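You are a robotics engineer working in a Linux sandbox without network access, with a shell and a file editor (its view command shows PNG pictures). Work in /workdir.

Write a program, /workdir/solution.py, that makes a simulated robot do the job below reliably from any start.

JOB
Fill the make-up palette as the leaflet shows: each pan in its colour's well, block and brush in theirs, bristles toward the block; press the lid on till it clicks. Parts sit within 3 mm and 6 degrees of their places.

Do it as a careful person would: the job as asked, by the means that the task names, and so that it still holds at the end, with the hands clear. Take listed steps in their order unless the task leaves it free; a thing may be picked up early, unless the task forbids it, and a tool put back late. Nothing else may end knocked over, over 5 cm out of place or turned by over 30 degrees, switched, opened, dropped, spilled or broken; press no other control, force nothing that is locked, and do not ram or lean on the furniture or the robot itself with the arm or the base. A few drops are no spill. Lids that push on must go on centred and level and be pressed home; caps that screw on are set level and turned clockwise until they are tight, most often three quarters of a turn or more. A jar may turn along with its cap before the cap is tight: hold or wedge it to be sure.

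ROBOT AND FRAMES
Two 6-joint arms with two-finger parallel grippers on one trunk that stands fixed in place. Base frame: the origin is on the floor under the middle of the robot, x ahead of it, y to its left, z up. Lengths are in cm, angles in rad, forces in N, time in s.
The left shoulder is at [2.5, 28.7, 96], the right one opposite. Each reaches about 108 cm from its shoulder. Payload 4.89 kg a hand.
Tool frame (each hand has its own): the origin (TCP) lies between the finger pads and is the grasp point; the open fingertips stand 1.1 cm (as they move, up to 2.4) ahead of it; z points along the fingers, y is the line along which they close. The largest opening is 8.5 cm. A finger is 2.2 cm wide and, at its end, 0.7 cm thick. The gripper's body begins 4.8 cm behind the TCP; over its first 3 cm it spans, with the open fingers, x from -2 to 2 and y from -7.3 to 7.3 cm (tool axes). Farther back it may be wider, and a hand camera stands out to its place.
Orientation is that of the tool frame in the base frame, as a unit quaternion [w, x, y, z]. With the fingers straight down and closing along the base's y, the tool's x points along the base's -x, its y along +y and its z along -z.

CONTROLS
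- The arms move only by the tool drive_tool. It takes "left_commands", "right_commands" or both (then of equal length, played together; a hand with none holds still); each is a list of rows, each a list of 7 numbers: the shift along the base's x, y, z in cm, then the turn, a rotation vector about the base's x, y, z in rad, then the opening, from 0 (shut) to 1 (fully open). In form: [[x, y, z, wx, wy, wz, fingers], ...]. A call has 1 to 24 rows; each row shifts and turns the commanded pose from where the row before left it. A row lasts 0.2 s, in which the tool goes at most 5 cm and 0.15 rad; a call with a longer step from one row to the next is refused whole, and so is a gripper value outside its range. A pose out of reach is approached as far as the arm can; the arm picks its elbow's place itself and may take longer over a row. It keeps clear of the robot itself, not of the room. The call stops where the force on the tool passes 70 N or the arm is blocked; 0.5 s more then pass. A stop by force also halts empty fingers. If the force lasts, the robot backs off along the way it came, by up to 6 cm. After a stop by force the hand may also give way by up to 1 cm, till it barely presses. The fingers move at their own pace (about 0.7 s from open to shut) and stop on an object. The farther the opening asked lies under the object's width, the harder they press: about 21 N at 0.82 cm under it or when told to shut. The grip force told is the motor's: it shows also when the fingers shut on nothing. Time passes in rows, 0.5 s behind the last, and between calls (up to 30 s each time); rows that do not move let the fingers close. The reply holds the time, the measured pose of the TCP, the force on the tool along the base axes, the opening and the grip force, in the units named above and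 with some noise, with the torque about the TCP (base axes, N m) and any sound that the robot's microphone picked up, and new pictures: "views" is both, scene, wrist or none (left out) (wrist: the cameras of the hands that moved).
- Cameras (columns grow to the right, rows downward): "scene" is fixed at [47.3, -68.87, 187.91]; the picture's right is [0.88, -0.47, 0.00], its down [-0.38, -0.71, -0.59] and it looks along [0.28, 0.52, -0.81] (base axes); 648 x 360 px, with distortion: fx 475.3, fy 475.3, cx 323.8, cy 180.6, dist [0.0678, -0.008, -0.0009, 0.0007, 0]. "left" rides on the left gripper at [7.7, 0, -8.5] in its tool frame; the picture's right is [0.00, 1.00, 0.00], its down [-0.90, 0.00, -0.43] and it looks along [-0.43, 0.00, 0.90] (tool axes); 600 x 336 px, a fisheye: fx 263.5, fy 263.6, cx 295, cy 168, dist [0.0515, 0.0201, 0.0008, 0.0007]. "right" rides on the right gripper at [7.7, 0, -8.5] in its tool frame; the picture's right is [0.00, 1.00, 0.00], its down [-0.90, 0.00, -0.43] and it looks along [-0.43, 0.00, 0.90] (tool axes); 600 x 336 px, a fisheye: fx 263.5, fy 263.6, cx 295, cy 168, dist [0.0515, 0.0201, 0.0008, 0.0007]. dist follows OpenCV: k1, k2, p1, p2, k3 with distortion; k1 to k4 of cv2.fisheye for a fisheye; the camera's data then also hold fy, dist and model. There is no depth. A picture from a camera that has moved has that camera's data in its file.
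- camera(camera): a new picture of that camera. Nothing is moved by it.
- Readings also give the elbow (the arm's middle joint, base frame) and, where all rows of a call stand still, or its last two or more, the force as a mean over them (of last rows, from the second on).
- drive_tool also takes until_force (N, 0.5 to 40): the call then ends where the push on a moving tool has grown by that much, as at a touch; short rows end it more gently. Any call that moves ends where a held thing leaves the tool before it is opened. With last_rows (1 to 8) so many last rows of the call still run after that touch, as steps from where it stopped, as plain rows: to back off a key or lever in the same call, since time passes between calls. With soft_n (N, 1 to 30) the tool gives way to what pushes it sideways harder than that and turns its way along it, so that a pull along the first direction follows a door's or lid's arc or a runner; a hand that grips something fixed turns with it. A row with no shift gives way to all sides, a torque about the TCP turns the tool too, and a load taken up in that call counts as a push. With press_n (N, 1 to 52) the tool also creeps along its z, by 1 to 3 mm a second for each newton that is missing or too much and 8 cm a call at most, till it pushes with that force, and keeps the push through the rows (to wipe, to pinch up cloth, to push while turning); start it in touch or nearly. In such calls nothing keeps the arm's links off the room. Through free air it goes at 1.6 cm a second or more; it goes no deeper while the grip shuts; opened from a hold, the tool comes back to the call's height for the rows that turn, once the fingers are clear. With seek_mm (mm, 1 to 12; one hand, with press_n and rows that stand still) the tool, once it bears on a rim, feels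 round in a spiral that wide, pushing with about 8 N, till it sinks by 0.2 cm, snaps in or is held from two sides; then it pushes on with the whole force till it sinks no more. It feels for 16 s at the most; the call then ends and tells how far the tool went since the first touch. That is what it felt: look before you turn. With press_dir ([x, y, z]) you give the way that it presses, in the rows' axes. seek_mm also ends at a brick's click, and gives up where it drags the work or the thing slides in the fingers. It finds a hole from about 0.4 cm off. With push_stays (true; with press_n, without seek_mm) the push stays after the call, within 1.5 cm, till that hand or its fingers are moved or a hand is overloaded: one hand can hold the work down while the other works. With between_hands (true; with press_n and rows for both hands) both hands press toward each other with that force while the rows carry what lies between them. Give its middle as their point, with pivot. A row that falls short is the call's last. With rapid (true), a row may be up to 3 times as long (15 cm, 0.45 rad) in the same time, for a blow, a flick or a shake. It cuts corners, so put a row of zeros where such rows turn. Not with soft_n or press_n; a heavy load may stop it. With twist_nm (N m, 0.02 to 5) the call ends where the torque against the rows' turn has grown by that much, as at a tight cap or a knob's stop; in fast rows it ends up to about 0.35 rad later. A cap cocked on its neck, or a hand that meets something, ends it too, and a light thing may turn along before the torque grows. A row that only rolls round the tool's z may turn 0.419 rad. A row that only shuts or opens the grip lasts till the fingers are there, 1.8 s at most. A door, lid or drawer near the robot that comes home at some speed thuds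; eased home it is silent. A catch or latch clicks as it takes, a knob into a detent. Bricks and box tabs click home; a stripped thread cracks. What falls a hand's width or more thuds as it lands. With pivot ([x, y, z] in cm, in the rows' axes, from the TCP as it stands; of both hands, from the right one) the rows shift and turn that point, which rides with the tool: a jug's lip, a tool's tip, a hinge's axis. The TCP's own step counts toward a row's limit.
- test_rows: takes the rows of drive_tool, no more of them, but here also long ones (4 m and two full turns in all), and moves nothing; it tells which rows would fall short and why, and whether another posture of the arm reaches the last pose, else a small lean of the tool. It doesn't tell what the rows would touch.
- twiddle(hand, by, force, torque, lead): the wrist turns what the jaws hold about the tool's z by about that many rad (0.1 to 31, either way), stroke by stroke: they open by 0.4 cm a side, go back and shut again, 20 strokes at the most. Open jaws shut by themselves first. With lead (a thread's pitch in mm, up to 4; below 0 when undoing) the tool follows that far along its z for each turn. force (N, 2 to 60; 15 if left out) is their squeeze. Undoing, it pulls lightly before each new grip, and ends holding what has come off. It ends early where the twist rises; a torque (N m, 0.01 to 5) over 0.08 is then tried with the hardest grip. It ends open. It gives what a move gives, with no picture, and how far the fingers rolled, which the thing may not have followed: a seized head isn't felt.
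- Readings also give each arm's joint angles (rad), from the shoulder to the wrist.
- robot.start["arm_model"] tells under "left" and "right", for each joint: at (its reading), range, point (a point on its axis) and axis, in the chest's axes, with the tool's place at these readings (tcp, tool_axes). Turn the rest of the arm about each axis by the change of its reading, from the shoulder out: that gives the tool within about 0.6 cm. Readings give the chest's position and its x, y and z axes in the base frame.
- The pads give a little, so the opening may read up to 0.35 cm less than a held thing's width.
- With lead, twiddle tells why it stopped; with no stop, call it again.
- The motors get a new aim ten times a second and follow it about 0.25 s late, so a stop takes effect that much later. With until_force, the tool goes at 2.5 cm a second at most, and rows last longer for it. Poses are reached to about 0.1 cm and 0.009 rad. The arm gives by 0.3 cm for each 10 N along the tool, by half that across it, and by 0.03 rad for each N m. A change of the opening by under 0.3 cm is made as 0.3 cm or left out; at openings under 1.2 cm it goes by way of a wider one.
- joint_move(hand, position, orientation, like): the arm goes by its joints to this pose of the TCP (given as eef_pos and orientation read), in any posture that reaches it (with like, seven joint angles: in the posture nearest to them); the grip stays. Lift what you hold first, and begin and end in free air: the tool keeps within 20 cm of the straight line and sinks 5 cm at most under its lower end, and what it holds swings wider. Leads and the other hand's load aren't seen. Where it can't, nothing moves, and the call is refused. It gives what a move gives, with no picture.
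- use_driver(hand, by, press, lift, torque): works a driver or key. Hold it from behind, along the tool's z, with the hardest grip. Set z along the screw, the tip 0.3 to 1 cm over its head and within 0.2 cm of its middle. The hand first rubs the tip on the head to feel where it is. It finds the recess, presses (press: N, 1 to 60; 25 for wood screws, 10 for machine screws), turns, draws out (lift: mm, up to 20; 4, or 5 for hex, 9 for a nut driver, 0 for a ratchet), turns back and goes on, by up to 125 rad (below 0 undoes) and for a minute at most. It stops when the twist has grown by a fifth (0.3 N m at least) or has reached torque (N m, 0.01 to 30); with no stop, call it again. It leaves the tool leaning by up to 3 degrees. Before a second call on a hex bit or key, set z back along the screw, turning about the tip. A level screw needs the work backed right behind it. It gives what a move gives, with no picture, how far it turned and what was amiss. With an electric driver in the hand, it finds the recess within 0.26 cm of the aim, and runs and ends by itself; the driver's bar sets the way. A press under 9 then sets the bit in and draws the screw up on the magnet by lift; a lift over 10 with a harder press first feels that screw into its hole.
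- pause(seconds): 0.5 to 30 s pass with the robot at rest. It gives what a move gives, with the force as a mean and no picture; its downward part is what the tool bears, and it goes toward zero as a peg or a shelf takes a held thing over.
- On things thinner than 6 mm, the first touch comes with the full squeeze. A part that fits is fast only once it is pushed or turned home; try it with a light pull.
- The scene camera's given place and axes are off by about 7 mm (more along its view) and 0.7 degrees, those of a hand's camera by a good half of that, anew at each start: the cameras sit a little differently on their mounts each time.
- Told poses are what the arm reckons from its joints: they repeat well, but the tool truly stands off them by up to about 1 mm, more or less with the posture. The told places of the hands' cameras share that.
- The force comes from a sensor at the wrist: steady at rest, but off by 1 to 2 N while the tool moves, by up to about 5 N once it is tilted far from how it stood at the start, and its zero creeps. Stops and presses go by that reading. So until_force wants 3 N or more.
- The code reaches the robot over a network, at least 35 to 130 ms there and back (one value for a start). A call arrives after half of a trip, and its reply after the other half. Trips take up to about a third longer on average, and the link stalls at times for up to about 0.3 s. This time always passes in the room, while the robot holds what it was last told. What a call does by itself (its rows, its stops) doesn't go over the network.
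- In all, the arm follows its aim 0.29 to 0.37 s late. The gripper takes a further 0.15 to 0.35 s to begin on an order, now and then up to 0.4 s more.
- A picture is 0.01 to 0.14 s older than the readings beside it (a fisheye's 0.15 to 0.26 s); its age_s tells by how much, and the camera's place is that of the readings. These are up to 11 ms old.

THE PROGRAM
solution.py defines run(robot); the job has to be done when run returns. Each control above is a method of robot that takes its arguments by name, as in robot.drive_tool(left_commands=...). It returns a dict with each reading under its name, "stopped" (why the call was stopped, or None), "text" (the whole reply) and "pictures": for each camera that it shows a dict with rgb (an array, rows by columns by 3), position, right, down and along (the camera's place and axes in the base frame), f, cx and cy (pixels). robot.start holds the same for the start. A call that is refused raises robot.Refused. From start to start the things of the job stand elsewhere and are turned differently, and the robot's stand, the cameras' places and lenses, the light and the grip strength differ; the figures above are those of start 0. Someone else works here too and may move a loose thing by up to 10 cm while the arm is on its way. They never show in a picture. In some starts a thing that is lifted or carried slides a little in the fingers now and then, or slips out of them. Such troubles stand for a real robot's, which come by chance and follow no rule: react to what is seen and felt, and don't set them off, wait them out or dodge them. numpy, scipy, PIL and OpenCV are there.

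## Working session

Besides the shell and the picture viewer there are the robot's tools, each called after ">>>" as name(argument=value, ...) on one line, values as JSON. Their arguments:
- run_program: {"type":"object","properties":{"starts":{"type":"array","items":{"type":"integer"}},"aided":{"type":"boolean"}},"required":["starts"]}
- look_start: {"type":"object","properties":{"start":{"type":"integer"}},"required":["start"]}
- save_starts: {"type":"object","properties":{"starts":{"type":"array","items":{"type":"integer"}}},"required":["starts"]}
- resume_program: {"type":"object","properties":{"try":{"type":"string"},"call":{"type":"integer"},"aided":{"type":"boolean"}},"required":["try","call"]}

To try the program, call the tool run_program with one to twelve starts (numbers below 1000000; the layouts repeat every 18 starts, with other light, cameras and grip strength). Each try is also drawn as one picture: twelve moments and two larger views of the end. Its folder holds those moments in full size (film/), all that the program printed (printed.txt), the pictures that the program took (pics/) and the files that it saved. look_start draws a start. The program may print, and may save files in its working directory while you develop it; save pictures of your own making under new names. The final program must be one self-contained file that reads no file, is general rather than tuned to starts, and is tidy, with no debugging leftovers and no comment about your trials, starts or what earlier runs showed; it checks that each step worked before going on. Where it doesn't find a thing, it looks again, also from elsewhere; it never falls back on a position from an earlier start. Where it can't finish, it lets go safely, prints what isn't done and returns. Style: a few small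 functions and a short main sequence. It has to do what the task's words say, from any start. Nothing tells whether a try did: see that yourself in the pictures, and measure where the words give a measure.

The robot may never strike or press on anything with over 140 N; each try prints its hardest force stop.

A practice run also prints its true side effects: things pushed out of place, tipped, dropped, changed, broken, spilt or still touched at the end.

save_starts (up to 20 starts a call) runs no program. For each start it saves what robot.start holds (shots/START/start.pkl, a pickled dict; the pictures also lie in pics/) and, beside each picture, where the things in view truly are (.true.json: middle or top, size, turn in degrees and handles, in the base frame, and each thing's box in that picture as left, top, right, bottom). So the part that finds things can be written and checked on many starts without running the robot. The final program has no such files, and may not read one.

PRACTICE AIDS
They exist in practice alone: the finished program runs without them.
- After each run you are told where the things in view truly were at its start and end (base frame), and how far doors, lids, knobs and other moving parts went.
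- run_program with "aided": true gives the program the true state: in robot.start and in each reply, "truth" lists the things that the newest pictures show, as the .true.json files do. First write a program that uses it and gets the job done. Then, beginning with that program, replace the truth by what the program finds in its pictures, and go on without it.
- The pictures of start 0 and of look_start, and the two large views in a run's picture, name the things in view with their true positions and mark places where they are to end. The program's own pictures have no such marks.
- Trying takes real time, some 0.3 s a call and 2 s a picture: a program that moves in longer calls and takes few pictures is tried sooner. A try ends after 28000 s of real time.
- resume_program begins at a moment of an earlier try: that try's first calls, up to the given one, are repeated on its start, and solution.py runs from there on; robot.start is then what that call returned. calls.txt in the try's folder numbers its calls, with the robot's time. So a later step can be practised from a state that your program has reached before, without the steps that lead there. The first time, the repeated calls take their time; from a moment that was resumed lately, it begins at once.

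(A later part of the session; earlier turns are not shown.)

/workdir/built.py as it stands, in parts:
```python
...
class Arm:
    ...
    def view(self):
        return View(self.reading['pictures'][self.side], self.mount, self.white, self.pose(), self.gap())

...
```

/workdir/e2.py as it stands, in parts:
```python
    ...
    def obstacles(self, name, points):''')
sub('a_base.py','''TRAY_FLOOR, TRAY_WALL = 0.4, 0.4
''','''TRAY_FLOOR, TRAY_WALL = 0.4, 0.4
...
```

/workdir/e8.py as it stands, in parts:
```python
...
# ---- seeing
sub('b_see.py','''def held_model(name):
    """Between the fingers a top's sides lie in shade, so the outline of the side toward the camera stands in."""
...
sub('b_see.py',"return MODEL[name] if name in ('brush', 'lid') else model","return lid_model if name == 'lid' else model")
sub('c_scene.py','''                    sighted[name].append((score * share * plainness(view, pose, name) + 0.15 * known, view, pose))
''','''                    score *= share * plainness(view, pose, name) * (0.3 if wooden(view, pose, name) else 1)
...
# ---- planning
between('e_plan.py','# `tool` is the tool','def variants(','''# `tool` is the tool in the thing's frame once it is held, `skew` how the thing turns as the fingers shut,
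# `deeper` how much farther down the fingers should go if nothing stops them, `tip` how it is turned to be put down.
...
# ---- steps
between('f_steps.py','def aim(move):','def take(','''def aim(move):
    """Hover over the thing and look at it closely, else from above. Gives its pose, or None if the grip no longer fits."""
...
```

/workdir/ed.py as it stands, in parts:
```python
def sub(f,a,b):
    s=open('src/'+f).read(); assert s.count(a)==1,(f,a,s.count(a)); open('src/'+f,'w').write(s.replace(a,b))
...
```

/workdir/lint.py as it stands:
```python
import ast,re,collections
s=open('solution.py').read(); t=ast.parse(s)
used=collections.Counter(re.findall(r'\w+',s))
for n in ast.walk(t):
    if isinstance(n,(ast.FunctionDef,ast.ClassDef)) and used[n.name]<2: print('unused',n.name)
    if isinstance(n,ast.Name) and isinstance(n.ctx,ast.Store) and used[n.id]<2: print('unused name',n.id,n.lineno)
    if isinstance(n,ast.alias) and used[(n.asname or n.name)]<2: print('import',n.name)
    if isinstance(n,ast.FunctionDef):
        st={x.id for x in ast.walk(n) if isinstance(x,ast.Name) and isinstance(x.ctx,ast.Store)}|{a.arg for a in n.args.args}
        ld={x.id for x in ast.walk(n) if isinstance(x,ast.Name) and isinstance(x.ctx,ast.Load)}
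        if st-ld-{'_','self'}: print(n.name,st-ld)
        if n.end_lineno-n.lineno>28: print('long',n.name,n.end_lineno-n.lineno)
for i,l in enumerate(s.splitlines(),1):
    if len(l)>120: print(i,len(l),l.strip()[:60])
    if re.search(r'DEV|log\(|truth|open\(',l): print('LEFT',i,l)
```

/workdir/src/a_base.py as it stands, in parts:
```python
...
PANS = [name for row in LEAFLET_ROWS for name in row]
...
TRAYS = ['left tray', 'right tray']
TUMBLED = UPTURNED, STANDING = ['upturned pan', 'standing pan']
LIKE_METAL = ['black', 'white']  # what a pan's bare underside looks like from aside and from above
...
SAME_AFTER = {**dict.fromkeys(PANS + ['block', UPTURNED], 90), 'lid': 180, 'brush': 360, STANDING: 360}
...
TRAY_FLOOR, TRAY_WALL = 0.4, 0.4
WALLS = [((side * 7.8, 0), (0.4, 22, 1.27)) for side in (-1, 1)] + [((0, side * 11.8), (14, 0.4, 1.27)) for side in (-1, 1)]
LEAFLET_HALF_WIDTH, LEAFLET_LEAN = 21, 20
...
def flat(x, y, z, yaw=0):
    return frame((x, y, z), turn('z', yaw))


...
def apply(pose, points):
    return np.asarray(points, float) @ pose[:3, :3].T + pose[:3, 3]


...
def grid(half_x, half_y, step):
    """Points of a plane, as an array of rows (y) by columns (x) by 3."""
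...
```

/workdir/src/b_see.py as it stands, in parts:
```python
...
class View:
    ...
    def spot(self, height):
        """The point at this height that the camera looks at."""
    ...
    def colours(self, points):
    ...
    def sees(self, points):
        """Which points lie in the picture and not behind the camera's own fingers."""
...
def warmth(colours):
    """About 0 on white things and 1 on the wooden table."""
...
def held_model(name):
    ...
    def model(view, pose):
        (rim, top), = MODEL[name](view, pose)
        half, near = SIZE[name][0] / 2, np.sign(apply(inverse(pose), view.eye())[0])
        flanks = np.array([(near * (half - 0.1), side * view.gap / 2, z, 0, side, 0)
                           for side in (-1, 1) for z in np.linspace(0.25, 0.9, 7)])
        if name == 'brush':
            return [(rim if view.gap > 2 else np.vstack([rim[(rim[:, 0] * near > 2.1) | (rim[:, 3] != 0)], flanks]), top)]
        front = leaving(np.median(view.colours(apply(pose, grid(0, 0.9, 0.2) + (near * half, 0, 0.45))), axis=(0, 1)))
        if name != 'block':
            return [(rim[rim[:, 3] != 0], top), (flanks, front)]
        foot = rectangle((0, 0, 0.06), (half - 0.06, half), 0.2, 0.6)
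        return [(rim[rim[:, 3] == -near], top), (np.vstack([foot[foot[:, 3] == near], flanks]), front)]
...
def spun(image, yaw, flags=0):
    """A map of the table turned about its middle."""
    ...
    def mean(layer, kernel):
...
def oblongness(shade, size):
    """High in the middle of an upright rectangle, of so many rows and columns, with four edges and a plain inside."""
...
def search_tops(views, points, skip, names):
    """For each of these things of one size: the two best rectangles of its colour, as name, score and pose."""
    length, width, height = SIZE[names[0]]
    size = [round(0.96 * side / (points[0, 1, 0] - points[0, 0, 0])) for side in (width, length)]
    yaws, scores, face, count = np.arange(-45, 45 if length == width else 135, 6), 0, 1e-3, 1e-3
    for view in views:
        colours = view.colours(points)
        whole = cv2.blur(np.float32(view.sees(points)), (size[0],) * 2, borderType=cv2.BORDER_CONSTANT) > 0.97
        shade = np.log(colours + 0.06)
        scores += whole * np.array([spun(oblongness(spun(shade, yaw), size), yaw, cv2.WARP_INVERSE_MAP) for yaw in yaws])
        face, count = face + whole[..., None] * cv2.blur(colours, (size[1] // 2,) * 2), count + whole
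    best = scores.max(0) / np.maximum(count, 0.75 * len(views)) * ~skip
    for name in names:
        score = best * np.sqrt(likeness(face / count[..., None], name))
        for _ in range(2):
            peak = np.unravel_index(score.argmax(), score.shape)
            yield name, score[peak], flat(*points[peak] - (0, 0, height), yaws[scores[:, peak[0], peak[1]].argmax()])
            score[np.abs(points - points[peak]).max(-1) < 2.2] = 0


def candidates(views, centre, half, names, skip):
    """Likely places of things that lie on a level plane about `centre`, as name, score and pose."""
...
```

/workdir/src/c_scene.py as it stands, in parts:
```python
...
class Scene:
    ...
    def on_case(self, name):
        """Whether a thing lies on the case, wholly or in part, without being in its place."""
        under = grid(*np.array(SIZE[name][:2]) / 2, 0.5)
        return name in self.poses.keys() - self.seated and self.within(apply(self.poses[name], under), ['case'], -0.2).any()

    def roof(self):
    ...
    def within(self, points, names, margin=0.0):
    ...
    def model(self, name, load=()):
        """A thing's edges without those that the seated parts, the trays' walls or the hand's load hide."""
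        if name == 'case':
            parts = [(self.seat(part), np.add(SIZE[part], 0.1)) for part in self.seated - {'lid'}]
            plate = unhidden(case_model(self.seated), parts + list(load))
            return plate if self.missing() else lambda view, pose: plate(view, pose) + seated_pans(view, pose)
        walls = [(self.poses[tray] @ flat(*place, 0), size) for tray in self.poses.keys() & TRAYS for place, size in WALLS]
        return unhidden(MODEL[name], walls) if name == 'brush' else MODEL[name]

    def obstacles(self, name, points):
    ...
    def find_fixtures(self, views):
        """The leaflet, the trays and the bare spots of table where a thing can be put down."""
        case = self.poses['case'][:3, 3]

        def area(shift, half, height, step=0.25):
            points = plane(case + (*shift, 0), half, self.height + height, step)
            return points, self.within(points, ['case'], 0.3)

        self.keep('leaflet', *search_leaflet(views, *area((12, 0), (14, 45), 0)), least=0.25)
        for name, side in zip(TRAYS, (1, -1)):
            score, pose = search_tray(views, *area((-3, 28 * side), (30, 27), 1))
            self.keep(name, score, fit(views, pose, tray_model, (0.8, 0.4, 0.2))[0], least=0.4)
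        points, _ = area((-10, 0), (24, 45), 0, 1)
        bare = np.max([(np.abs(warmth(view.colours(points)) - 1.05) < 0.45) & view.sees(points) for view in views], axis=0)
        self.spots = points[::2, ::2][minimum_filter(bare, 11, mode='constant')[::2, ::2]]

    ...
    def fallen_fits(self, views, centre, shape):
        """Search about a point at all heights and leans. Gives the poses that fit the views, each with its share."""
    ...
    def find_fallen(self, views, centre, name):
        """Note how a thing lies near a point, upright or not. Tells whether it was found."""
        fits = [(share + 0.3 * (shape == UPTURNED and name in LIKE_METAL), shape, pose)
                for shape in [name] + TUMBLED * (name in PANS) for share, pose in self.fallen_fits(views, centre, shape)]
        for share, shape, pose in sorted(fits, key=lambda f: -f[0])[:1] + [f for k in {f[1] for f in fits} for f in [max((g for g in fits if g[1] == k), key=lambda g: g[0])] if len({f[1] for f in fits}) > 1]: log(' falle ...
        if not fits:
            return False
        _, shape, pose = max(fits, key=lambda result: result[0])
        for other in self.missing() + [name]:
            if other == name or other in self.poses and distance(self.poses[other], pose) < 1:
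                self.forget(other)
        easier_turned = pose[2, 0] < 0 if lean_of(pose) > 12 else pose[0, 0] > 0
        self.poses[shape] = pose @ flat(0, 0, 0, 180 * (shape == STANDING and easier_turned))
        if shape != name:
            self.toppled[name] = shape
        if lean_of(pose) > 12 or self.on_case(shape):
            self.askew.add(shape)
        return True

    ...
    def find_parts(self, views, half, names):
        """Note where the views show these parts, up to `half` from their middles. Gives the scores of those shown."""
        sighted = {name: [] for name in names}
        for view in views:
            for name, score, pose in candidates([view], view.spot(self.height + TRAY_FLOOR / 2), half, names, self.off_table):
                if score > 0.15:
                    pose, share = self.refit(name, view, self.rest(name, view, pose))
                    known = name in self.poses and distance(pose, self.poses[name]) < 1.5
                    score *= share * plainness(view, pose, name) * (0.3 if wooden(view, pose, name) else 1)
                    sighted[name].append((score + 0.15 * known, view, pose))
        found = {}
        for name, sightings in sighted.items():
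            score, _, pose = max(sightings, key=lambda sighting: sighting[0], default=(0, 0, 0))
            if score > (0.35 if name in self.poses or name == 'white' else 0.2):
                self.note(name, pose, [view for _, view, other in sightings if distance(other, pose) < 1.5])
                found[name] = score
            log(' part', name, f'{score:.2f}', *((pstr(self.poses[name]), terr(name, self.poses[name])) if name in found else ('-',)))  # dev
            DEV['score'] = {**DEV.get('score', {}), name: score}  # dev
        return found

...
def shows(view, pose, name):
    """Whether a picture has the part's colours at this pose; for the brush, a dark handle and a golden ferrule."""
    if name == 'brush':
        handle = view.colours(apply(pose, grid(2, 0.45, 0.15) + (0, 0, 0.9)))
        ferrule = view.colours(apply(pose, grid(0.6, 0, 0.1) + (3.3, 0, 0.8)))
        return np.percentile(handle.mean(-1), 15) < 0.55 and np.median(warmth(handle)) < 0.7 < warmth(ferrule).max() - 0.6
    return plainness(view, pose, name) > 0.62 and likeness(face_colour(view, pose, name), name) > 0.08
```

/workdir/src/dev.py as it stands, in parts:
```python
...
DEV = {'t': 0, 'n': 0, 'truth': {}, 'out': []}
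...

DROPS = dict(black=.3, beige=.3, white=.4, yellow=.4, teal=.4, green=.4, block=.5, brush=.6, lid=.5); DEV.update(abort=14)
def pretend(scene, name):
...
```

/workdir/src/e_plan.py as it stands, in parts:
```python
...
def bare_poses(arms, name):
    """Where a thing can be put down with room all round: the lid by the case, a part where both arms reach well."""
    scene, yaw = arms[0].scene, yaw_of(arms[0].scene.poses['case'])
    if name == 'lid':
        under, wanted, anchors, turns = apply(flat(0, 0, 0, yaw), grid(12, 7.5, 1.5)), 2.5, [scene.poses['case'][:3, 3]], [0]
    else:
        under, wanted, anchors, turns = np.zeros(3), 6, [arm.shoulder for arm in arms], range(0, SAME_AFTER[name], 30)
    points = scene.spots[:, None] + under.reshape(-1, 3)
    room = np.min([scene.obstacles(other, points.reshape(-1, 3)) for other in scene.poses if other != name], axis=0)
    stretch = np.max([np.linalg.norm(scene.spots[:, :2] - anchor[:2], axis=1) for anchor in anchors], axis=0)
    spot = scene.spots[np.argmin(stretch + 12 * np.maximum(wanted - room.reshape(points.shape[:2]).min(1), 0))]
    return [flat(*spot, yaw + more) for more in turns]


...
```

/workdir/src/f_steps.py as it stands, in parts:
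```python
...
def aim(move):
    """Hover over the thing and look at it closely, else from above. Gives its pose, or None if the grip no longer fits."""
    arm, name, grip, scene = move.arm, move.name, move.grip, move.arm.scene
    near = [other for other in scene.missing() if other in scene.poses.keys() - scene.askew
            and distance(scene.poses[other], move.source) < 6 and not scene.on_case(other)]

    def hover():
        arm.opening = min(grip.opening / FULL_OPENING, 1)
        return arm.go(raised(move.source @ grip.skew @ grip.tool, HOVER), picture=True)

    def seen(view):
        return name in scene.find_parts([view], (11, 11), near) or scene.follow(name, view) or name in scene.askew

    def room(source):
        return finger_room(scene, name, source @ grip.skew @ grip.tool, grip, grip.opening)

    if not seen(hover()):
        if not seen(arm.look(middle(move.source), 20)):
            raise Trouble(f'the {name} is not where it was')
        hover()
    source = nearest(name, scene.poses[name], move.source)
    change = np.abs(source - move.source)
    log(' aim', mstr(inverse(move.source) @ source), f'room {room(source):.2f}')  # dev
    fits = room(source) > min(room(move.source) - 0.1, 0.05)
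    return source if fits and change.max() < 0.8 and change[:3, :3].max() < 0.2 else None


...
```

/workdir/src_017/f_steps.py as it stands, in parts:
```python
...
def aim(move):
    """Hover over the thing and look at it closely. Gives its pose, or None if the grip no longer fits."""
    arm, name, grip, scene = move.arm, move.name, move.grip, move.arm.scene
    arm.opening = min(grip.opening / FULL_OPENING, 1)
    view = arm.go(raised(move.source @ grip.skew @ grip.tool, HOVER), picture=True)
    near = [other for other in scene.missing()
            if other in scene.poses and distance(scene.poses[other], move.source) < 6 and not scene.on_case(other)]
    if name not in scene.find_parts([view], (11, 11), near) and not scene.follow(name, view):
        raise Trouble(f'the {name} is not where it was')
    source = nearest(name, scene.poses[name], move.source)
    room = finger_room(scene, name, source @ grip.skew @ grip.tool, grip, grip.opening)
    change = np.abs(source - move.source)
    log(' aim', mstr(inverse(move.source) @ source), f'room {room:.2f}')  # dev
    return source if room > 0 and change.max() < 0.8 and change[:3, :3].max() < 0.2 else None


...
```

```bash
cd /workdir; python3 - <<'E'
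from ed import *
sub('a_base.py',"WALLS = [((side * 7.8, 0), (0.4, 22, 1.27)) for side in (-1, 1)] + [((0, side * 11.8), (14, 0.4, 1.27)) for side in (-1, 1)]",
"WALLS = [wall for side in (-1, 1)\n         for wall in (((side * 7.8, 0), (TRAY_WALL, 22, 1.27)), ((0, side * 11.8), (14, TRAY_WALL, 1.27)))]")
sub('b_see.py',"""            return [(rim if view.gap > 2 else np.vstack([rim[(rim[:, 0] * near > 2.1) | (rim[:, 3] != 0)], flanks]), top)]
""","""            ends = rim[(rim[:, 0] * near > 2.1) | (rim[:, 3] != 0)]
            return [(rim if view.gap > 2 else np.vstack([ends, flanks]), top)]
""")
sub('b_see.py',"""        scores += whole * np.array([spun(oblongness(spun(shade, yaw), size), yaw, cv2.WARP_INVERSE_MAP) for yaw in yaws])
""","""        maps = [spun(oblongness(spun(shade, yaw), size), yaw, cv2.WARP_INVERSE_MAP) for yaw in yaws]
        scores += whole * np.array(maps)
""")
sub('c_scene.py',"""        return name in self.poses.keys() - self.seated and self.within(apply(self.poses[name], under), ['case'], -0.2).any()
""","""        loose = name in self.poses and name not in self.seated
        return loose and self.within(apply(self.poses[name], under), ['case'], -0.2).any()
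""")
sub('c_scene.py',"""        walls = [(self.poses[tray] @ flat(*place, 0), size) for tray in self.poses.keys() & TRAYS for place, size in WALLS]
""","""        walls = [(self.poses[tray] @ flat(*place, 0), size)
                 for tray in self.poses.keys() & TRAYS for place, size in WALLS]
""")
sub('c_scene.py',"""        bare = np.max([(np.abs(warmth(view.colours(points)) - 1.05) < 0.45) & view.sees(points) for view in views], axis=0)
""","""        bare = np.any([(np.abs(warmth(view.colours(points)) - 1.05) < 0.45) & view.sees(points) for view in views], 0)
""")
sub('c_scene.py',"""        fits = [(share + 0.3 * (shape == UPTURNED and name in LIKE_METAL), shape, pose)
                for shape in [name] + TUMBLED * (name in PANS) for share, pose in self.fallen_fits(views, centre, shape)]
""","""        shapes = [name] + TUMBLED if name in PANS else [name]
        fits = [(share + 0.3 * (shape == UPTURNED and name in LIKE_METAL), shape, pose)
                for shape in shapes for share, pose in self.fallen_fits(views, centre, shape)]
""")
sub('c_scene.py',"""            for name, score, pose in candidates([view], view.spot(self.height + TRAY_FLOOR / 2), half, names, self.off_table):
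""","""            centre = view.spot(self.height + TRAY_FLOOR / 2)
            for name, score, pose in candidates([view], centre, half, names, self.off_table):
""")
sub('c_scene.py',"""        return np.percentile(handle.mean(-1), 15) < 0.55 and np.median(warmth(handle)) < 0.7 < warmth(ferrule).max() - 0.6
""","""        dark = np.percentile(handle.mean(-1), 15) < 0.55 and np.median(warmth(handle)) < 0.7
        return dark and warmth(ferrule).max() > 1.3
""")
sub('e_plan.py',"""        under, wanted, anchors, turns = apply(flat(0, 0, 0, yaw), grid(12, 7.5, 1.5)), 2.5, [scene.poses['case'][:3, 3]], [0]
    else:
        under, wanted, anchors, turns = np.zeros(3), 6, [arm.shoulder for arm in arms], range(0, SAME_AFTER[name], 30)
""","""        under, wanted = apply(flat(0, 0, 0, yaw), grid(12, 7.5, 1.5)), 2.5
        anchors, turns = [scene.poses['case'][:3, 3]], [0]
    else:
        under, wanted = np.zeros(3), 6
        anchors, turns = [arm.shoulder for arm in arms], range(0, SAME_AFTER[name], 30)
""")
sub('f_steps.py','''"""Hover over the thing and look at it closely, else from above. Gives its pose, or None if the grip no longer fits."""''','''"""Hover over the thing and look at it closely. Gives its pose, or None if the grip no longer fits."""''')
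sub('dev.py',"DROPS = dict(black=.3, beige=.3, white=.4, yellow=.4, teal=.4, green=.4, block=.5, brush=.6, lid=.5); DEV.update(abort=14)","DROPS = {}; DEV.update(abort=14)")
E
python3 mk.py final; python3 lint.py | grep -v "np.log"; python3 mk.py; rm -rf src_024; cp -r src src_024
```

```text
1576 lines
unused run
1667 lines
```

>>> run_program(starts=[98,99,100,101,102,103,104,105,106,107,108,109], aided=false)

```text
start 98: the program ran to its end; ended at 549 s after 205 calls; force stops 0; side effects: none; picture: runs/024_start98/film.png
truly, at the start (base frame, cm): palette case middle [93.4, 14.3, 75.0], turned -90.0 degrees; white pan middle [82.6, -23.9, 74.6], turned 49.0 degrees; beige pan middle [79.2, 48.8, 74.6], turned 93.0 degrees; brown pan middle [79.7, -13.6, 75.0], turned -108.0 degrees; black pan middle [90.4, 47.0, 74.6], turned 76.0 degrees; yellow pan middle [87.0, 40.7, 75.0], turned -98.0 degrees; orange pan middle [89.3, -24.3, 74.6], turned 124.0 degrees; red pan middle [97.1, 31.1, 75.0], turned -14.0 degrees; pink pan middle [86.1, -9.2, 75.0], turned -100.0 degrees; green pan middle [91.9, -9.2, 75.0], turned -79.0 degrees; teal pan middle [92.7, 42.4, 75.0], turned 93.0 degrees; blue pan middle [80.3, 33.2, 75.0], turned -78.0 degrees; purple pan middle [80.3, -9.2, 75.0], turned -91.0 degrees; blending block middle [104.5, 38.2, 74.8], turned -166.0 degrees; lip brush middle [96.8, -12.3, 75.0], turned -6.0 degrees; palette lid middle [74.3, 11.6, 75.9], turned -83.0 degrees
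truly, at the end (base frame, cm): palette case middle [93.7, 15.0, 75.0], turned -91.0 degrees; white pan middle [98.1, 24.3, 75.4], turned 89.0 degrees; beige pan middle [98.1, 19.9, 75.4], turned 89.0 degrees; brown pan middle [98.1, 15.5, 75.4], turned 0.0 degrees; black pan middle [98.0, 11.1, 75.4], turned 0.0 degrees; yellow pan middle [93.8, 24.3, 75.4], turned -91.0 degrees; orange pan middle [93.7, 19.9, 75.4], turned 179.0 degrees; red pan middle [93.7, 15.5, 75.4], turned -91.0 degrees; pink pan middle [93.7, 11.2, 75.4], turned -91.0 degrees; green pan middle [89.4, 24.4, 75.4], turned -90.0 degrees; teal pan middle [89.3, 20.0, 75.4], turned 0.0 degrees; blue pan middle [89.3, 15.6, 75.4], turned -91.0 degrees; purple pan middle [89.3, 11.2, 75.4], turned -91.0 degrees; blending block middle [97.4, 6.4, 75.5], turned 179.0 degrees; lip brush middle [91.3, 6.4, 75.8], turned -91.0 degrees; palette lid middle [93.7, 15.0, 76.7], turned -91.0 degrees
The palette is filled and shut.

start 99: the program ran to its end; ended at 569 s after 213 calls; force stops 0; side effects: none; picture: runs/024_start99/film.png
truly, at the start (base frame, cm): palette case middle [92.5, 6.0, 75.0], turned -93.0 degrees; white pan middle [90.1, -27.6, 74.6], turned -68.0 degrees; beige pan middle [86.1, 34.8, 75.0], turned -90.0 degrees; brown pan middle [84.6, -29.7, 74.6], turned 28.0 degrees; black pan middle [91.9, 34.8, 75.0], turned -103.0 degrees; yellow pan middle [86.1, 42.1, 74.6], turned -49.0 degrees; orange pan middle [90.5, -19.8, 75.0], turned -109.0 degrees; red pan middle [91.9, 28.2, 75.0], turned -81.0 degrees; pink pan middle [86.1, -14.2, 75.0], turned -100.0 degrees; green pan middle [91.9, -14.2, 75.0], turned -79.0 degrees; teal pan middle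 [86.4, 26.3, 75.0], turned -167.0 degrees; blue pan middle [79.6, 25.8, 75.0], turned -94.0 degrees; purple pan middle [80.3, -14.2, 75.0], turned -91.0 degrees; blending block middle [96.8, 31.5, 75.1], turned -84.0 degrees; lip brush middle [96.8, -17.3, 75.0], turned -6.0 degrees; palette lid middle [74.2, 5.4, 75.9], turned 93.0 degrees
truly, at the end (base frame, cm): palette case middle [92.7, 6.2, 75.0], turned -92.0 degrees; white pan middle [97.4, 15.4, 75.4], turned -2.0 degrees; beige pan middle [97.2, 11.0, 75.4], turned -92.0 degrees; brown pan middle [97.1, 6.6, 75.4], turned -2.0 degrees; black pan middle [96.9, 2.2, 75.4], turned -92.0 degrees; yellow pan middle [93.0, 15.6, 75.4], turned -1.0 degrees; orange pan middle [92.9, 11.1, 75.4], turned -92.0 degrees; red pan middle [92.7, 6.8, 75.4], turned -92.0 degrees; pink pan middle [92.6, 2.3, 75.4], turned -92.0 degrees; green pan middle [88.6, 15.7, 75.4], turned -91.0 degrees; teal pan middle [88.4, 11.3, 75.4], turned -92.0 degrees; blue pan middle [88.3, 6.9, 75.4], turned -2.0 degrees; purple pan middle [88.2, 2.5, 75.4], turned -91.0 degrees; blending block middle [96.2, -2.6, 75.5], turned -92.0 degrees; lip brush middle [90.1, -2.3, 75.8], turned -92.0 degrees; palette lid middle [92.7, 6.2, 76.7], turned 88.0 degrees
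The palette is filled and shut.

start 100: the program ran to its end; ended at 527 s after 195 calls; force stops 0; side effects: none; picture: runs/024_start100/film.png
truly, at the start (base frame, cm): palette case middle [88.4, 17.8, 75.0], turned -94.0 degrees; white pan middle [74.8, -12.3, 75.0], turned -73.0 degrees; beige pan middle [77.6, 46.2, 75.0], turned 149.0 degrees; brown pan middle [78.4, -20.5, 74.6], turned 14.0 degrees; black pan middle [87.1, 52.2, 74.6], turned -45.0 degrees; yellow pan middle [81.5, 53.5, 74.6], turned -118.0 degrees; orange pan middle [84.4, -18.2, 74.6], turned 104.0 degrees; red pan middle [86.9, 38.2, 75.0], turned -81.0 degrees; pink pan middle [80.2, -5.3, 75.0], turned -96.0 degrees; green pan middle [92.1, -8.2, 75.0], turned -114.0 degrees; teal pan middle [79.2, 40.2, 75.0], turned -27.0 degrees; blue pan middle [73.7, 40.8, 75.0], turned 166.0 degrees; purple pan middle [74.4, -5.7, 75.0], turned -87.0 degrees; blending block middle [91.8, 41.5, 75.1], turned -84.0 degrees; lip brush middle [93.9, 2.2, 74.6], turned 80.0 degrees; palette lid middle [69.2, 15.7, 75.9], turned -94.0 degrees
truly, at the end (base frame, cm): palette case middle [88.9, 18.2, 75.0], turned -94.0 degrees; white pan middle [94.0, 27.2, 75.4], turned -94.0 degrees; beige pan middle [93.7, 22.8, 75.4], turned 86.0 degrees; brown pan middle [93.3, 18.4, 75.4], turned 86.0 degrees; black pan middle [93.0, 14.0, 75.4], turned -4.0 degrees; yellow pan middle [89.6, 27.5, 75.4], turned 176.0 degrees; orange pan middle [89.3, 23.1, 75.4], turned 176.0 degrees; red pan middle [89.0, 18.8, 75.4], turned -94.0 degrees; pink pan middle [88.6, 14.4, 75.4], turned -94.0 degrees; green pan middle [85.3, 27.9, 75.4], turned -94.0 degrees; teal pan middle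 [84.9, 23.5, 75.4], turned -4.0 degrees; blue pan middle [84.6, 19.1, 75.4], turned 176.0 degrees; purple pan middle [84.3, 14.7, 75.4], turned -94.0 degrees; blending block middle [92.1, 9.3, 75.5], turned -94.0 degrees; lip brush middle [86.0, 9.8, 75.8], turned -94.0 degrees; palette lid middle [88.9, 18.2, 76.7], turned -94.0 degrees
The palette is filled and shut.

start 101: the program ran to its end; ended at 584 s after 218 calls; force stops 0; side effects: none; picture: runs/024_start101/film.png
truly, at the start (base frame, cm): palette case middle [88.2, 24.6, 75.0], turned -89.0 degrees; white pan middle [78.0, -8.2, 75.0], turned -149.0 degrees; beige pan middle [79.1, 58.5, 74.6], turned 41.0 degrees; brown pan middle [74.6, -15.5, 74.6], turned -76.0 degrees; black pan middle [85.7, 50.0, 75.0], turned -102.0 degrees; yellow pan middle [74.1, 49.9, 75.0], turned -86.0 degrees; orange pan middle [86.5, -13.8, 74.6], turned 168.0 degrees; red pan middle [85.8, 43.4, 75.0], turned -81.0 degrees; pink pan middle [81.1, 0.8, 75.0], turned -100.0 degrees; green pan middle [91.6, -2.1, 75.0], turned 6.0 degrees; teal pan middle [79.7, 44.3, 75.0], turned -6.0 degrees; blue pan middle [72.4, 45.2, 75.0], turned -74.0 degrees; purple pan middle [75.3, 0.8, 75.0], turned -91.0 degrees; blending block middle [101.8, 48.1, 74.8], turned 77.0 degrees; lip brush middle [96.3, -0.5, 74.6], turned -2.0 degrees; palette lid middle [70.5, 19.8, 75.9], turned -91.0 degrees
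truly, at the end (base frame, cm): palette case middle [88.6, 19.9, 75.0], turned -91.0 degrees; white pan middle [93.2, 29.2, 75.4], turned -91.0 degrees; beige pan middle [93.1, 24.8, 75.4], turned -1.0 degrees; brown pan middle [93.0, 20.4, 75.4], turned -91.0 degrees; black pan middle [92.9, 16.0, 75.4], turned -91.0 degrees; yellow pan middle [88.8, 29.3, 75.4], turned 179.0 degrees; orange pan middle [88.7, 24.9, 75.4], turned 179.0 degrees; red pan middle [88.6, 20.5, 75.4], turned -91.0 degrees; pink pan middle [88.5, 16.1, 75.4], turned -91.0 degrees; green pan middle [84.4, 29.4, 75.4], turned -1.0 degrees; teal pan middle [84.3, 25.0, 75.4], turned -1.0 degrees; blue pan middle [84.2, 20.6, 75.4], turned -91.0 degrees; purple pan middle [84.1, 16.2, 75.4], turned -91.0 degrees; blending block middle [92.2, 11.3, 75.5], turned 89.0 degrees; lip brush middle [86.2, 11.3, 75.8], turned -91.0 degrees; palette lid middle [88.6, 19.9, 76.7], turned -91.0 degrees
Once more: the right camera could not be tuned.
The palette is filled and shut.

start 102: the program ran to its end; ended at 569 s after 209 calls; force stops 0; side effects: none; picture: runs/024_start102/film.png
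truly, at the start (base frame, cm): palette case middle [86.8, 13.7, 75.0], turned -92.0 degrees; white pan middle [75.3, -15.8, 75.0], turned -77.0 degrees; beige pan middle [81.0, 37.8, 75.0], turned -100.0 degrees; brown pan middle [85.8, -25.2, 74.6], turned -70.0 degrees; black pan middle [85.6, 41.4, 75.0], turned -168.0 degrees; yellow pan middle [81.1, 49.9, 74.6], turned 109.0 degrees; orange pan middle [82.1, -17.2, 75.0], turned 97.0 degrees; red pan middle [86.9, 33.2, 75.0], turned -81.0 degrees; pink pan middle [81.1, -9.2, 75.0], turned -100.0 degrees; green pan middle [88.6, -13.3, 75.0], turned 106.0 degrees; teal pan middle [81.1, 33.2, 75.0], turned -89.0 degrees; blue pan middle [74.2, 31.9, 75.0], turned 5.0 degrees; purple pan middle [75.3, -9.2, 75.0], turned -91.0 degrees; blending block middle [91.8, 36.5, 75.1], turned -84.0 degrees; lip brush middle [96.6, -8.3, 74.6], turned 5.0 degrees; palette lid middle [68.8, 14.0, 75.9], turned -89.0 degrees
truly, at the end (base frame, cm): palette case middle [87.0, 14.3, 75.0], turned -93.0 degrees; white pan middle [91.8, 23.5, 75.4], turned -93.0 degrees; beige pan middle [91.6, 19.1, 75.4], turned 177.0 degrees; brown pan middle [91.4, 14.7, 75.4], turned -2.0 degrees; black pan middle [91.2, 10.3, 75.4], turned -93.0 degrees; yellow pan middle [87.4, 23.7, 75.4], turned 87.0 degrees; orange pan middle [87.2, 19.3, 75.4], turned 177.0 degrees; red pan middle [87.0, 14.9, 75.4], turned -93.0 degrees; pink pan middle [86.8, 10.5, 75.4], turned -93.0 degrees; green pan middle [83.0, 23.9, 75.4], turned 178.0 degrees; teal pan middle [82.8, 19.5, 75.4], turned -93.0 degrees; blue pan middle [82.7, 15.1, 75.4], turned -2.0 degrees; purple pan middle [82.5, 10.7, 75.4], turned -93.0 degrees; blending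 block middle [90.4, 5.6, 75.5], turned -93.0 degrees; lip brush middle [84.4, 5.8, 75.8], turned -92.0 degrees; palette lid middle [87.0, 14.3, 76.7], turned -93.0 degrees
The palette is filled and shut.

start 103: the program ran to its end; ended at 507 s after 188 calls; force stops 0; side effects: none; picture: runs/024_start103/film.png
truly, at the start (base frame, cm): palette case middle [90.0, 6.8, 75.0], turned -90.0 degrees; white pan middle [80.7, -29.6, 74.6], turned -120.0 degrees; beige pan middle [73.7, 41.3, 74.6], turned -12.0 degrees; brown pan middle [81.1, -20.8, 75.0], turned -76.0 degrees; black pan middle [86.9, 34.8, 75.0], turned -103.0 degrees; yellow pan middle [82.0, 42.2, 74.6], turned 139.0 degrees; orange pan middle [75.0, -23.2, 75.0], turned -107.0 degrees; red pan middle [86.1, 25.6, 75.0], turned 158.0 degrees; pink pan middle [81.1, -14.2, 75.0], turned -100.0 degrees; green pan middle [86.9, -14.2, 75.0], turned -79.0 degrees; teal pan middle [78.2, 27.1, 75.0], turned 149.0 degrees; blue pan middle [73.5, 28.5, 75.0], turned -80.0 degrees; purple pan middle [75.3, -14.2, 75.0], turned -91.0 degrees; blending block middle [91.8, 31.5, 75.1], turned -84.0 degrees; lip brush middle [91.8, -17.3, 75.0], turned -6.0 degrees; palette lid middle [68.7, 5.4, 75.9], turned -85.0 degrees
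truly, at the end (base frame, cm): palette case middle [90.4, 7.2, 75.0], turned -90.0 degrees; white pan middle [94.8, 16.6, 75.4], turned -90.0 degrees; beige pan middle [94.7, 12.2, 75.4], turned -90.0 degrees; brown pan middle [94.7, 7.8, 75.4], turned 0.0 degrees; black pan middle [94.7, 3.4, 75.4], turned -90.0 degrees; yellow pan middle [90.4, 16.6, 75.4], turned 90.0 degrees; orange pan middle [90.4, 12.2, 75.4], turned 0.0 degrees; red pan middle [90.4, 7.8, 75.4], turned -90.0 degrees; pink pan middle [90.4, 3.4, 75.4], turned -90.0 degrees; green pan middle [86.0, 16.6, 75.4], turned -90.0 degrees; teal pan middle [86.0, 12.2, 75.4], turned 90.0 degrees; blue pan middle [86.0, 7.8, 75.4], turned -90.0 degrees; purple pan middle [86.0, 3.4, 75.4], turned -90.0 degrees; blending block middle [94.1, -1.4, 75.5], turned -90.0 degrees; lip brush middle [88.0, -1.4, 75.8], turned -90.0 degrees; palette lid middle [90.4, 7.2, 76.7], turned -90.0 degrees
The palette is filled and shut.

start 104: the program ran to its end; ended at 566 s after 211 calls; force stops 0; side effects: none; picture: runs/024_start104/film.png
truly, at the start (base frame, cm): palette case middle [92.5, 11.3, 75.0], turned -90.0 degrees; white pan middle [90.0, -22.4, 74.6], turned -161.0 degrees; beige pan middle [86.1, 39.8, 75.0], turned -90.0 degrees; brown pan middle [81.5, -15.0, 75.0], turned -123.0 degrees; black pan middle [91.9, 39.8, 75.0], turned -103.0 degrees; yellow pan middle [86.5, 49.1, 74.6], turned 158.0 degrees; orange pan middle [91.9, -15.8, 75.0], turned -94.0 degrees; red pan middle [91.7, 31.1, 75.0], turned 111.0 degrees; pink pan middle [86.1, -9.2, 75.0], turned -100.0 degrees; green pan middle [91.9, -9.2, 75.0], turned -79.0 degrees; teal pan middle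 [85.9, 30.5, 75.0], turned -4.0 degrees; blue pan middle [79.1, 35.5, 75.0], turned -138.0 degrees; purple pan middle [80.3, -9.2, 75.0], turned -91.0 degrees; blending block middle [96.8, 36.5, 75.1], turned -84.0 degrees; lip brush middle [96.8, -12.3, 75.0], turned -6.0 degrees; palette lid middle [72.8, 12.6, 75.9], turned -94.0 degrees
truly, at the end (base frame, cm): palette case middle [92.9, 11.5, 75.0], turned -90.0 degrees; white pan middle [97.2, 20.9, 75.4], turned -180.0 degrees; beige pan middle [97.2, 16.5, 75.4], turned -90.0 degrees; brown pan middle [97.2, 12.1, 75.4], turned -90.0 degrees; black pan middle [97.2, 7.7, 75.4], turned -90.0 degrees; yellow pan middle [92.8, 20.9, 75.4], turned -180.0 degrees; orange pan middle [92.9, 16.5, 75.4], turned 0.0 degrees; red pan middle [92.9, 12.1, 75.4], turned -180.0 degrees; pink pan middle [92.9, 7.7, 75.4], turned -90.0 degrees; green pan middle [88.5, 20.9, 75.4], turned -90.0 degrees; teal pan middle [88.5, 16.5, 75.4], turned -90.0 degrees; blue pan middle [88.5, 12.1, 75.4], turned 0.0 degrees; purple pan middle [88.5, 7.7, 75.4], turned -90.0 degrees; blending block middle [96.7, 2.9, 75.5], turned -90.0 degrees; lip brush middle [90.6, 2.9, 75.8], turned -90.0 degrees; palette lid middle [92.9, 11.5, 76.7], turned -90.0 degrees
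The palette is filled and shut.

start 105: the program ran to its end; ended at 589 s after 216 calls; force stops 0; side effects: none; picture: runs/024_start105/film.png
truly, at the start (base frame, cm): palette case middle [87.9, 20.7, 75.0], turned -87.0 degrees; white pan middle [75.9, -3.6, 75.0], turned 172.0 degrees; beige pan middle [77.4, 48.1, 75.0], turned -36.0 degrees; brown pan middle [80.3, -14.8, 74.6], turned 93.0 degrees; black pan middle [86.9, 49.8, 75.0], turned -103.0 degrees; yellow pan middle [71.8, 56.8, 74.6], turned -24.0 degrees; orange pan middle [86.1, -12.5, 74.6], turned 77.0 degrees; red pan middle [90.0, 44.2, 75.0], turned -30.0 degrees; pink pan middle [81.1, 0.8, 75.0], turned -100.0 degrees; green pan middle [99.6, -3.5, 74.6], turned -49.0 degrees; teal pan middle [84.7, 56.1, 74.6], turned -179.0 degrees; blue pan middle [75.3, 43.2, 75.0], turned -78.0 degrees; purple pan middle [75.3, 0.8, 75.0], turned -91.0 degrees; blending block middle [102.7, 47.8, 74.8], turned 178.0 degrees; lip brush middle [87.0, -1.5, 75.0], turned 157.0 degrees; palette lid middle [68.4, 23.1, 75.9], turned -86.0 degrees
truly, at the end (base frame, cm): palette case middle [87.9, 21.3, 75.0], turned -87.0 degrees; white pan middle [91.8, 30.9, 75.4], turned -87.0 degrees; beige pan middle [92.0, 26.5, 75.4], turned -87.0 degrees; brown pan middle [92.3, 22.1, 75.4], turned 93.0 degrees; black pan middle [92.5, 17.8, 75.4], turned -87.0 degrees; yellow pan middle [87.4, 30.7, 75.4], turned -87.0 degrees; orange pan middle [87.7, 26.3, 75.4], turned -87.0 degrees; red pan middle [87.9, 21.9, 75.4], turned 3.0 degrees; pink pan middle [88.1, 17.5, 75.4], turned -87.0 degrees; green pan middle [83.1, 30.4, 75.4], turned 3.0 degrees; teal pan middle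 [83.3, 26.1, 75.4], turned 93.0 degrees; blue pan middle [83.5, 21.7, 75.4], turned -87.0 degrees; purple pan middle [83.8, 17.3, 75.4], turned -87.0 degrees; blending block middle [92.2, 12.9, 75.5], turned -177.0 degrees; lip brush middle [86.1, 12.6, 75.8], turned -87.0 degrees; palette lid middle [87.9, 21.3, 76.7], turned -87.0 degrees
The palette is filled and shut.

start 106: the program ran to its end; ended at 502 s after 183 calls; force stops 0; side effects: none; picture: runs/024_start106/film.png
truly, at the start (base frame, cm): palette case middle [89.5, 18.2, 75.0], turned -84.0 degrees; white pan middle [80.1, -9.1, 75.0], turned -59.0 degrees; beige pan middle [81.1, 44.8, 75.0], turned -90.0 degrees; brown pan middle [74.4, -18.0, 74.6], turned 87.0 degrees; black pan middle [86.9, 44.8, 75.0], turned -103.0 degrees; yellow pan middle [76.9, 54.3, 74.6], turned 39.0 degrees; orange pan middle [74.6, -12.3, 75.0], turned 47.0 degrees; red pan middle [86.0, 35.6, 75.0], turned -160.0 degrees; pink pan middle [81.1, -4.2, 75.0], turned -100.0 degrees; green pan middle [86.9, -4.2, 75.0], turned -79.0 degrees; teal pan middle [80.5, 35.8, 75.0], turned -70.0 degrees; blue pan middle [74.8, 36.6, 75.0], turned -145.0 degrees; purple pan middle [75.3, -4.2, 75.0], turned -91.0 degrees; blending block middle [91.8, 41.5, 75.1], turned -84.0 degrees; lip brush middle [91.8, -7.3, 75.0], turned -6.0 degrees; palette lid middle [70.4, 17.3, 75.9], turned -91.0 degrees
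truly, at the end (base frame, cm): palette case middle [89.6, 18.4, 75.0], turned -85.0 degrees; white pan middle [93.2, 28.1, 75.4], turned 5.0 degrees; beige pan middle [93.5, 23.7, 75.4], turned -85.0 degrees; brown pan middle [93.9, 19.3, 75.4], turned -175.0 degrees; black pan middle [94.3, 15.0, 75.4], turned -85.0 degrees; yellow pan middle [88.8, 27.7, 75.4], turned 5.0 degrees; orange pan middle [89.2, 23.3, 75.4], turned 95.0 degrees; red pan middle [89.6, 19.0, 75.4], turned -85.0 degrees; pink pan middle [90.0, 14.6, 75.4], turned -85.0 degrees; green pan middle [84.4, 27.4, 75.4], turned -85.0 degrees; teal pan middle [84.8, 22.9, 75.4], turned 5.0 degrees; blue pan middle [85.2, 18.6, 75.4], turned 95.0 degrees; purple pan middle [85.6, 14.2, 75.4], turned -85.0 degrees; blending block middle [94.2, 10.2, 75.5], turned -85.0 degrees; lip brush middle [88.1, 9.6, 75.8], turned -85.0 degrees; palette lid middle [89.6, 18.4, 76.7], turned -85.0 degrees
The palette is filled and shut.

start 107: the program ran to its end; ended at 672 s after 251 calls; force stops 0; side effects: none; picture: runs/024_start107/film.png
truly, at the start (base frame, cm): palette case middle [92.8, 10.2, 75.0], turned -86.0 degrees; white pan middle [80.3, -15.8, 75.0], turned -77.0 degrees; beige pan middle [85.1, 39.7, 75.0], turned -92.0 degrees; brown pan middle [87.3, -14.3, 75.0], turned 95.0 degrees; black pan middle [90.9, 39.5, 75.0], turned -105.0 degrees; yellow pan middle [79.3, 40.0, 75.0], turned -89.0 degrees; orange pan middle [85.9, -25.5, 74.6], turned 52.0 degrees; red pan middle [90.6, 32.9, 75.0], turned -84.0 degrees; pink pan middle [86.1, -9.2, 75.0], turned -100.0 degrees; green pan middle [92.8, -12.5, 75.0], turned 112.0 degrees; teal pan middle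 [85.9, 32.8, 75.0], turned 100.0 degrees; blue pan middle [79.0, 33.4, 75.0], turned -81.0 degrees; purple pan middle [80.3, -9.2, 75.0], turned -91.0 degrees; blending block middle [96.5, 31.9, 75.1], turned 85.0 degrees; lip brush middle [96.8, -12.3, 75.0], turned -6.0 degrees; palette lid middle [73.5, 11.6, 75.9], turned -90.0 degrees
truly, at the end (base frame, cm): palette case middle [90.9, 12.7, 75.0], turned -89.0 degrees; white pan middle [95.1, 22.1, 75.4], turned 1.0 degrees; beige pan middle [95.2, 17.7, 75.4], turned -89.0 degrees; brown pan middle [95.3, 13.3, 75.4], turned 91.0 degrees; black pan middle [95.3, 8.9, 75.4], turned -89.0 degrees; yellow pan middle [90.7, 22.1, 75.4], turned -89.0 degrees; orange pan middle [90.8, 17.7, 75.4], turned 91.0 degrees; red pan middle [90.9, 13.3, 75.4], turned -89.0 degrees; pink pan middle [91.0, 8.9, 75.4], turned -89.0 degrees; green pan middle [86.4, 22.0, 75.4], turned -179.0 degrees; teal pan middle [86.5, 17.6, 75.4], turned 91.0 degrees; blue pan middle [86.5, 13.2, 75.4], turned -89.0 degrees; purple pan middle [86.6, 8.8, 75.4], turned -89.0 degrees; blending block middle [94.9, 4.2, 75.5], turned 91.0 degrees; lip brush middle [88.8, 4.1, 75.8], turned -89.0 degrees; palette lid middle [90.9, 12.7, 76.7], turned -89.0 degrees
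Once more: the left camera could not be tuned.
Once more: the left hand was stopped: stopped in row 13 (left hand): the held thing left the tool; the commanded pose is now the measured one.
The palette is filled and shut.

start 108: the program ran to its end; ended at 838 s after 277 calls; force stops 0; side effects: none; picture: runs/024_start108/film.png
truly, at the start (base frame, cm): palette case middle [94.5, 7.3, 75.0], turned -91.0 degrees; white pan middle [84.6, -30.4, 74.6], turned 143.0 degrees; beige pan middle [81.2, 44.2, 74.6], turned -21.0 degrees; brown pan middle [79.4, -29.9, 74.6], turned -173.0 degrees; black pan middle [91.9, 34.8, 75.0], turned -103.0 degrees; yellow pan middle [79.0, 36.5, 75.0], turned 167.0 degrees; orange pan middle [89.9, -30.3, 74.6], turned -83.0 degrees; red pan middle [90.2, 28.7, 75.0], turned -170.0 degrees; pink pan middle [86.1, -14.2, 75.0], turned -100.0 degrees; green pan middle [91.0, -14.9, 75.0], turned 160.0 degrees; teal pan middle [85.0, 28.1, 75.0], turned 99.0 degrees; blue pan middle [75.7, 41.9, 74.6], turned 95.0 degrees; purple pan middle [80.3, -14.2, 75.0], turned -91.0 degrees; blending block middle [97.2, 27.1, 75.1], turned -35.0 degrees; lip brush middle [96.8, -17.3, 75.0], turned -6.0 degrees; palette lid middle [73.9, 7.7, 75.9], turned -93.0 degrees
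truly, at the end (base frame, cm): palette case middle [95.3, 7.6, 75.0], turned -92.0 degrees; white pan middle [100.0, 16.8, 75.4], turned -92.0 degrees; beige pan middle [99.8, 12.4, 75.4], turned -2.0 degrees; brown pan middle [99.7, 8.0, 75.4], turned -92.0 degrees; black pan middle [99.5, 3.6, 75.4], turned -92.0 degrees; yellow pan middle [95.6, 16.9, 75.4], turned 178.0 degrees; orange pan middle [95.4, 12.5, 75.4], turned -2.0 degrees; red pan middle [95.3, 8.1, 75.4], turned 178.0 degrees; pink pan middle [95.2, 3.8, 75.4], turned -92.0 degrees; green pan middle [91.2, 17.1, 75.4], turned 178.0 degrees; teal pan middle [91.1, 12.7, 75.4], turned 88.0 degrees; blue pan middle [91.0, 8.3, 75.4], turned -2.0 degrees; purple pan middle [90.8, 3.9, 75.4], turned -92.0 degrees; blending block middle [98.8, -1.1, 75.5], turned -2.0 degrees; lip brush middle [92.8, -0.9, 75.8], turned -92.0 degrees; palette lid middle [71.1, 7.0, 75.9], turned -93.0 degrees
Once more: the place of the lid is blocked.
Once more: the place of the lid is blocked.
Once more: the place of the lid is blocked.
Once more: the place of the lid is blocked.
Once more: the place of the lid is blocked.
Once more: the place of the lid is blocked.
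Once more: the place of the lid is blocked.
Once more: the place of the lid is blocked.
Not in place: lid

start 109: the program ran to its end; ended at 530 s after 192 calls; force stops 0; side effects: none; picture: runs/024_start109/film.png
truly, at the start (base frame, cm): palette case middle [86.7, 0.9, 75.0], turned -89.0 degrees; white pan middle [75.3, -25.8, 75.0], turned -77.0 degrees; beige pan middle [80.5, 39.3, 74.6], turned -44.0 degrees; brown pan middle [84.2, -33.0, 74.6], turned 25.0 degrees; black pan middle [86.9, 29.8, 75.0], turned -103.0 degrees; yellow pan middle [77.1, 28.8, 75.0], turned 93.0 degrees; orange pan middle [82.5, -26.1, 75.0], turned 159.0 degrees; red pan middle [87.8, 21.0, 75.0], turned 12.0 degrees; pink pan middle [81.1, -19.2, 75.0], turned -100.0 degrees; green pan middle [101.6, -23.3, 74.6], turned 88.0 degrees; teal pan middle [81.1, 23.2, 75.0], turned -89.0 degrees; blue pan middle [75.3, 23.2, 75.0], turned -78.0 degrees; purple pan middle [75.3, -19.2, 75.0], turned -91.0 degrees; blending block middle [91.8, 26.5, 75.1], turned -84.0 degrees; lip brush middle [91.8, -22.3, 75.0], turned -6.0 degrees; palette lid middle [68.5, 3.1, 75.9], turned -95.0 degrees
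truly, at the end (base frame, cm): palette case middle [86.6, 1.2, 75.0], turned -90.0 degrees; white pan middle [91.0, 10.6, 75.4], turned 0.0 degrees; beige pan middle [91.0, 6.2, 75.4], turned -90.0 degrees; brown pan middle [91.0, 1.9, 75.4], turned 90.0 degrees; black pan middle [91.1, -2.6, 75.4], turned -90.0 degrees; yellow pan middle [86.6, 10.6, 75.4], turned 91.0 degrees; orange pan middle [86.6, 6.2, 75.4], turned -179.0 degrees; red pan middle [86.6, 1.8, 75.4], turned -89.0 degrees; pink pan middle [86.7, -2.6, 75.4], turned -90.0 degrees; green pan middle [82.2, 10.6, 75.4], turned 90.0 degrees; teal pan middle [82.2, 6.2, 75.4], turned -90.0 degrees; blue pan middle [82.3, 1.8, 75.4], turned -90.0 degrees; purple pan middle [82.3, -2.6, 75.4], turned -90.0 degrees; blending block middle [90.5, -7.3, 75.5], turned -89.0 degrees; lip brush middle [84.4, -7.4, 75.8], turned -90.0 degrees; palette lid middle [86.6, 1.2, 76.7], turned -90.0 degrees
The palette is filled and shut.
```

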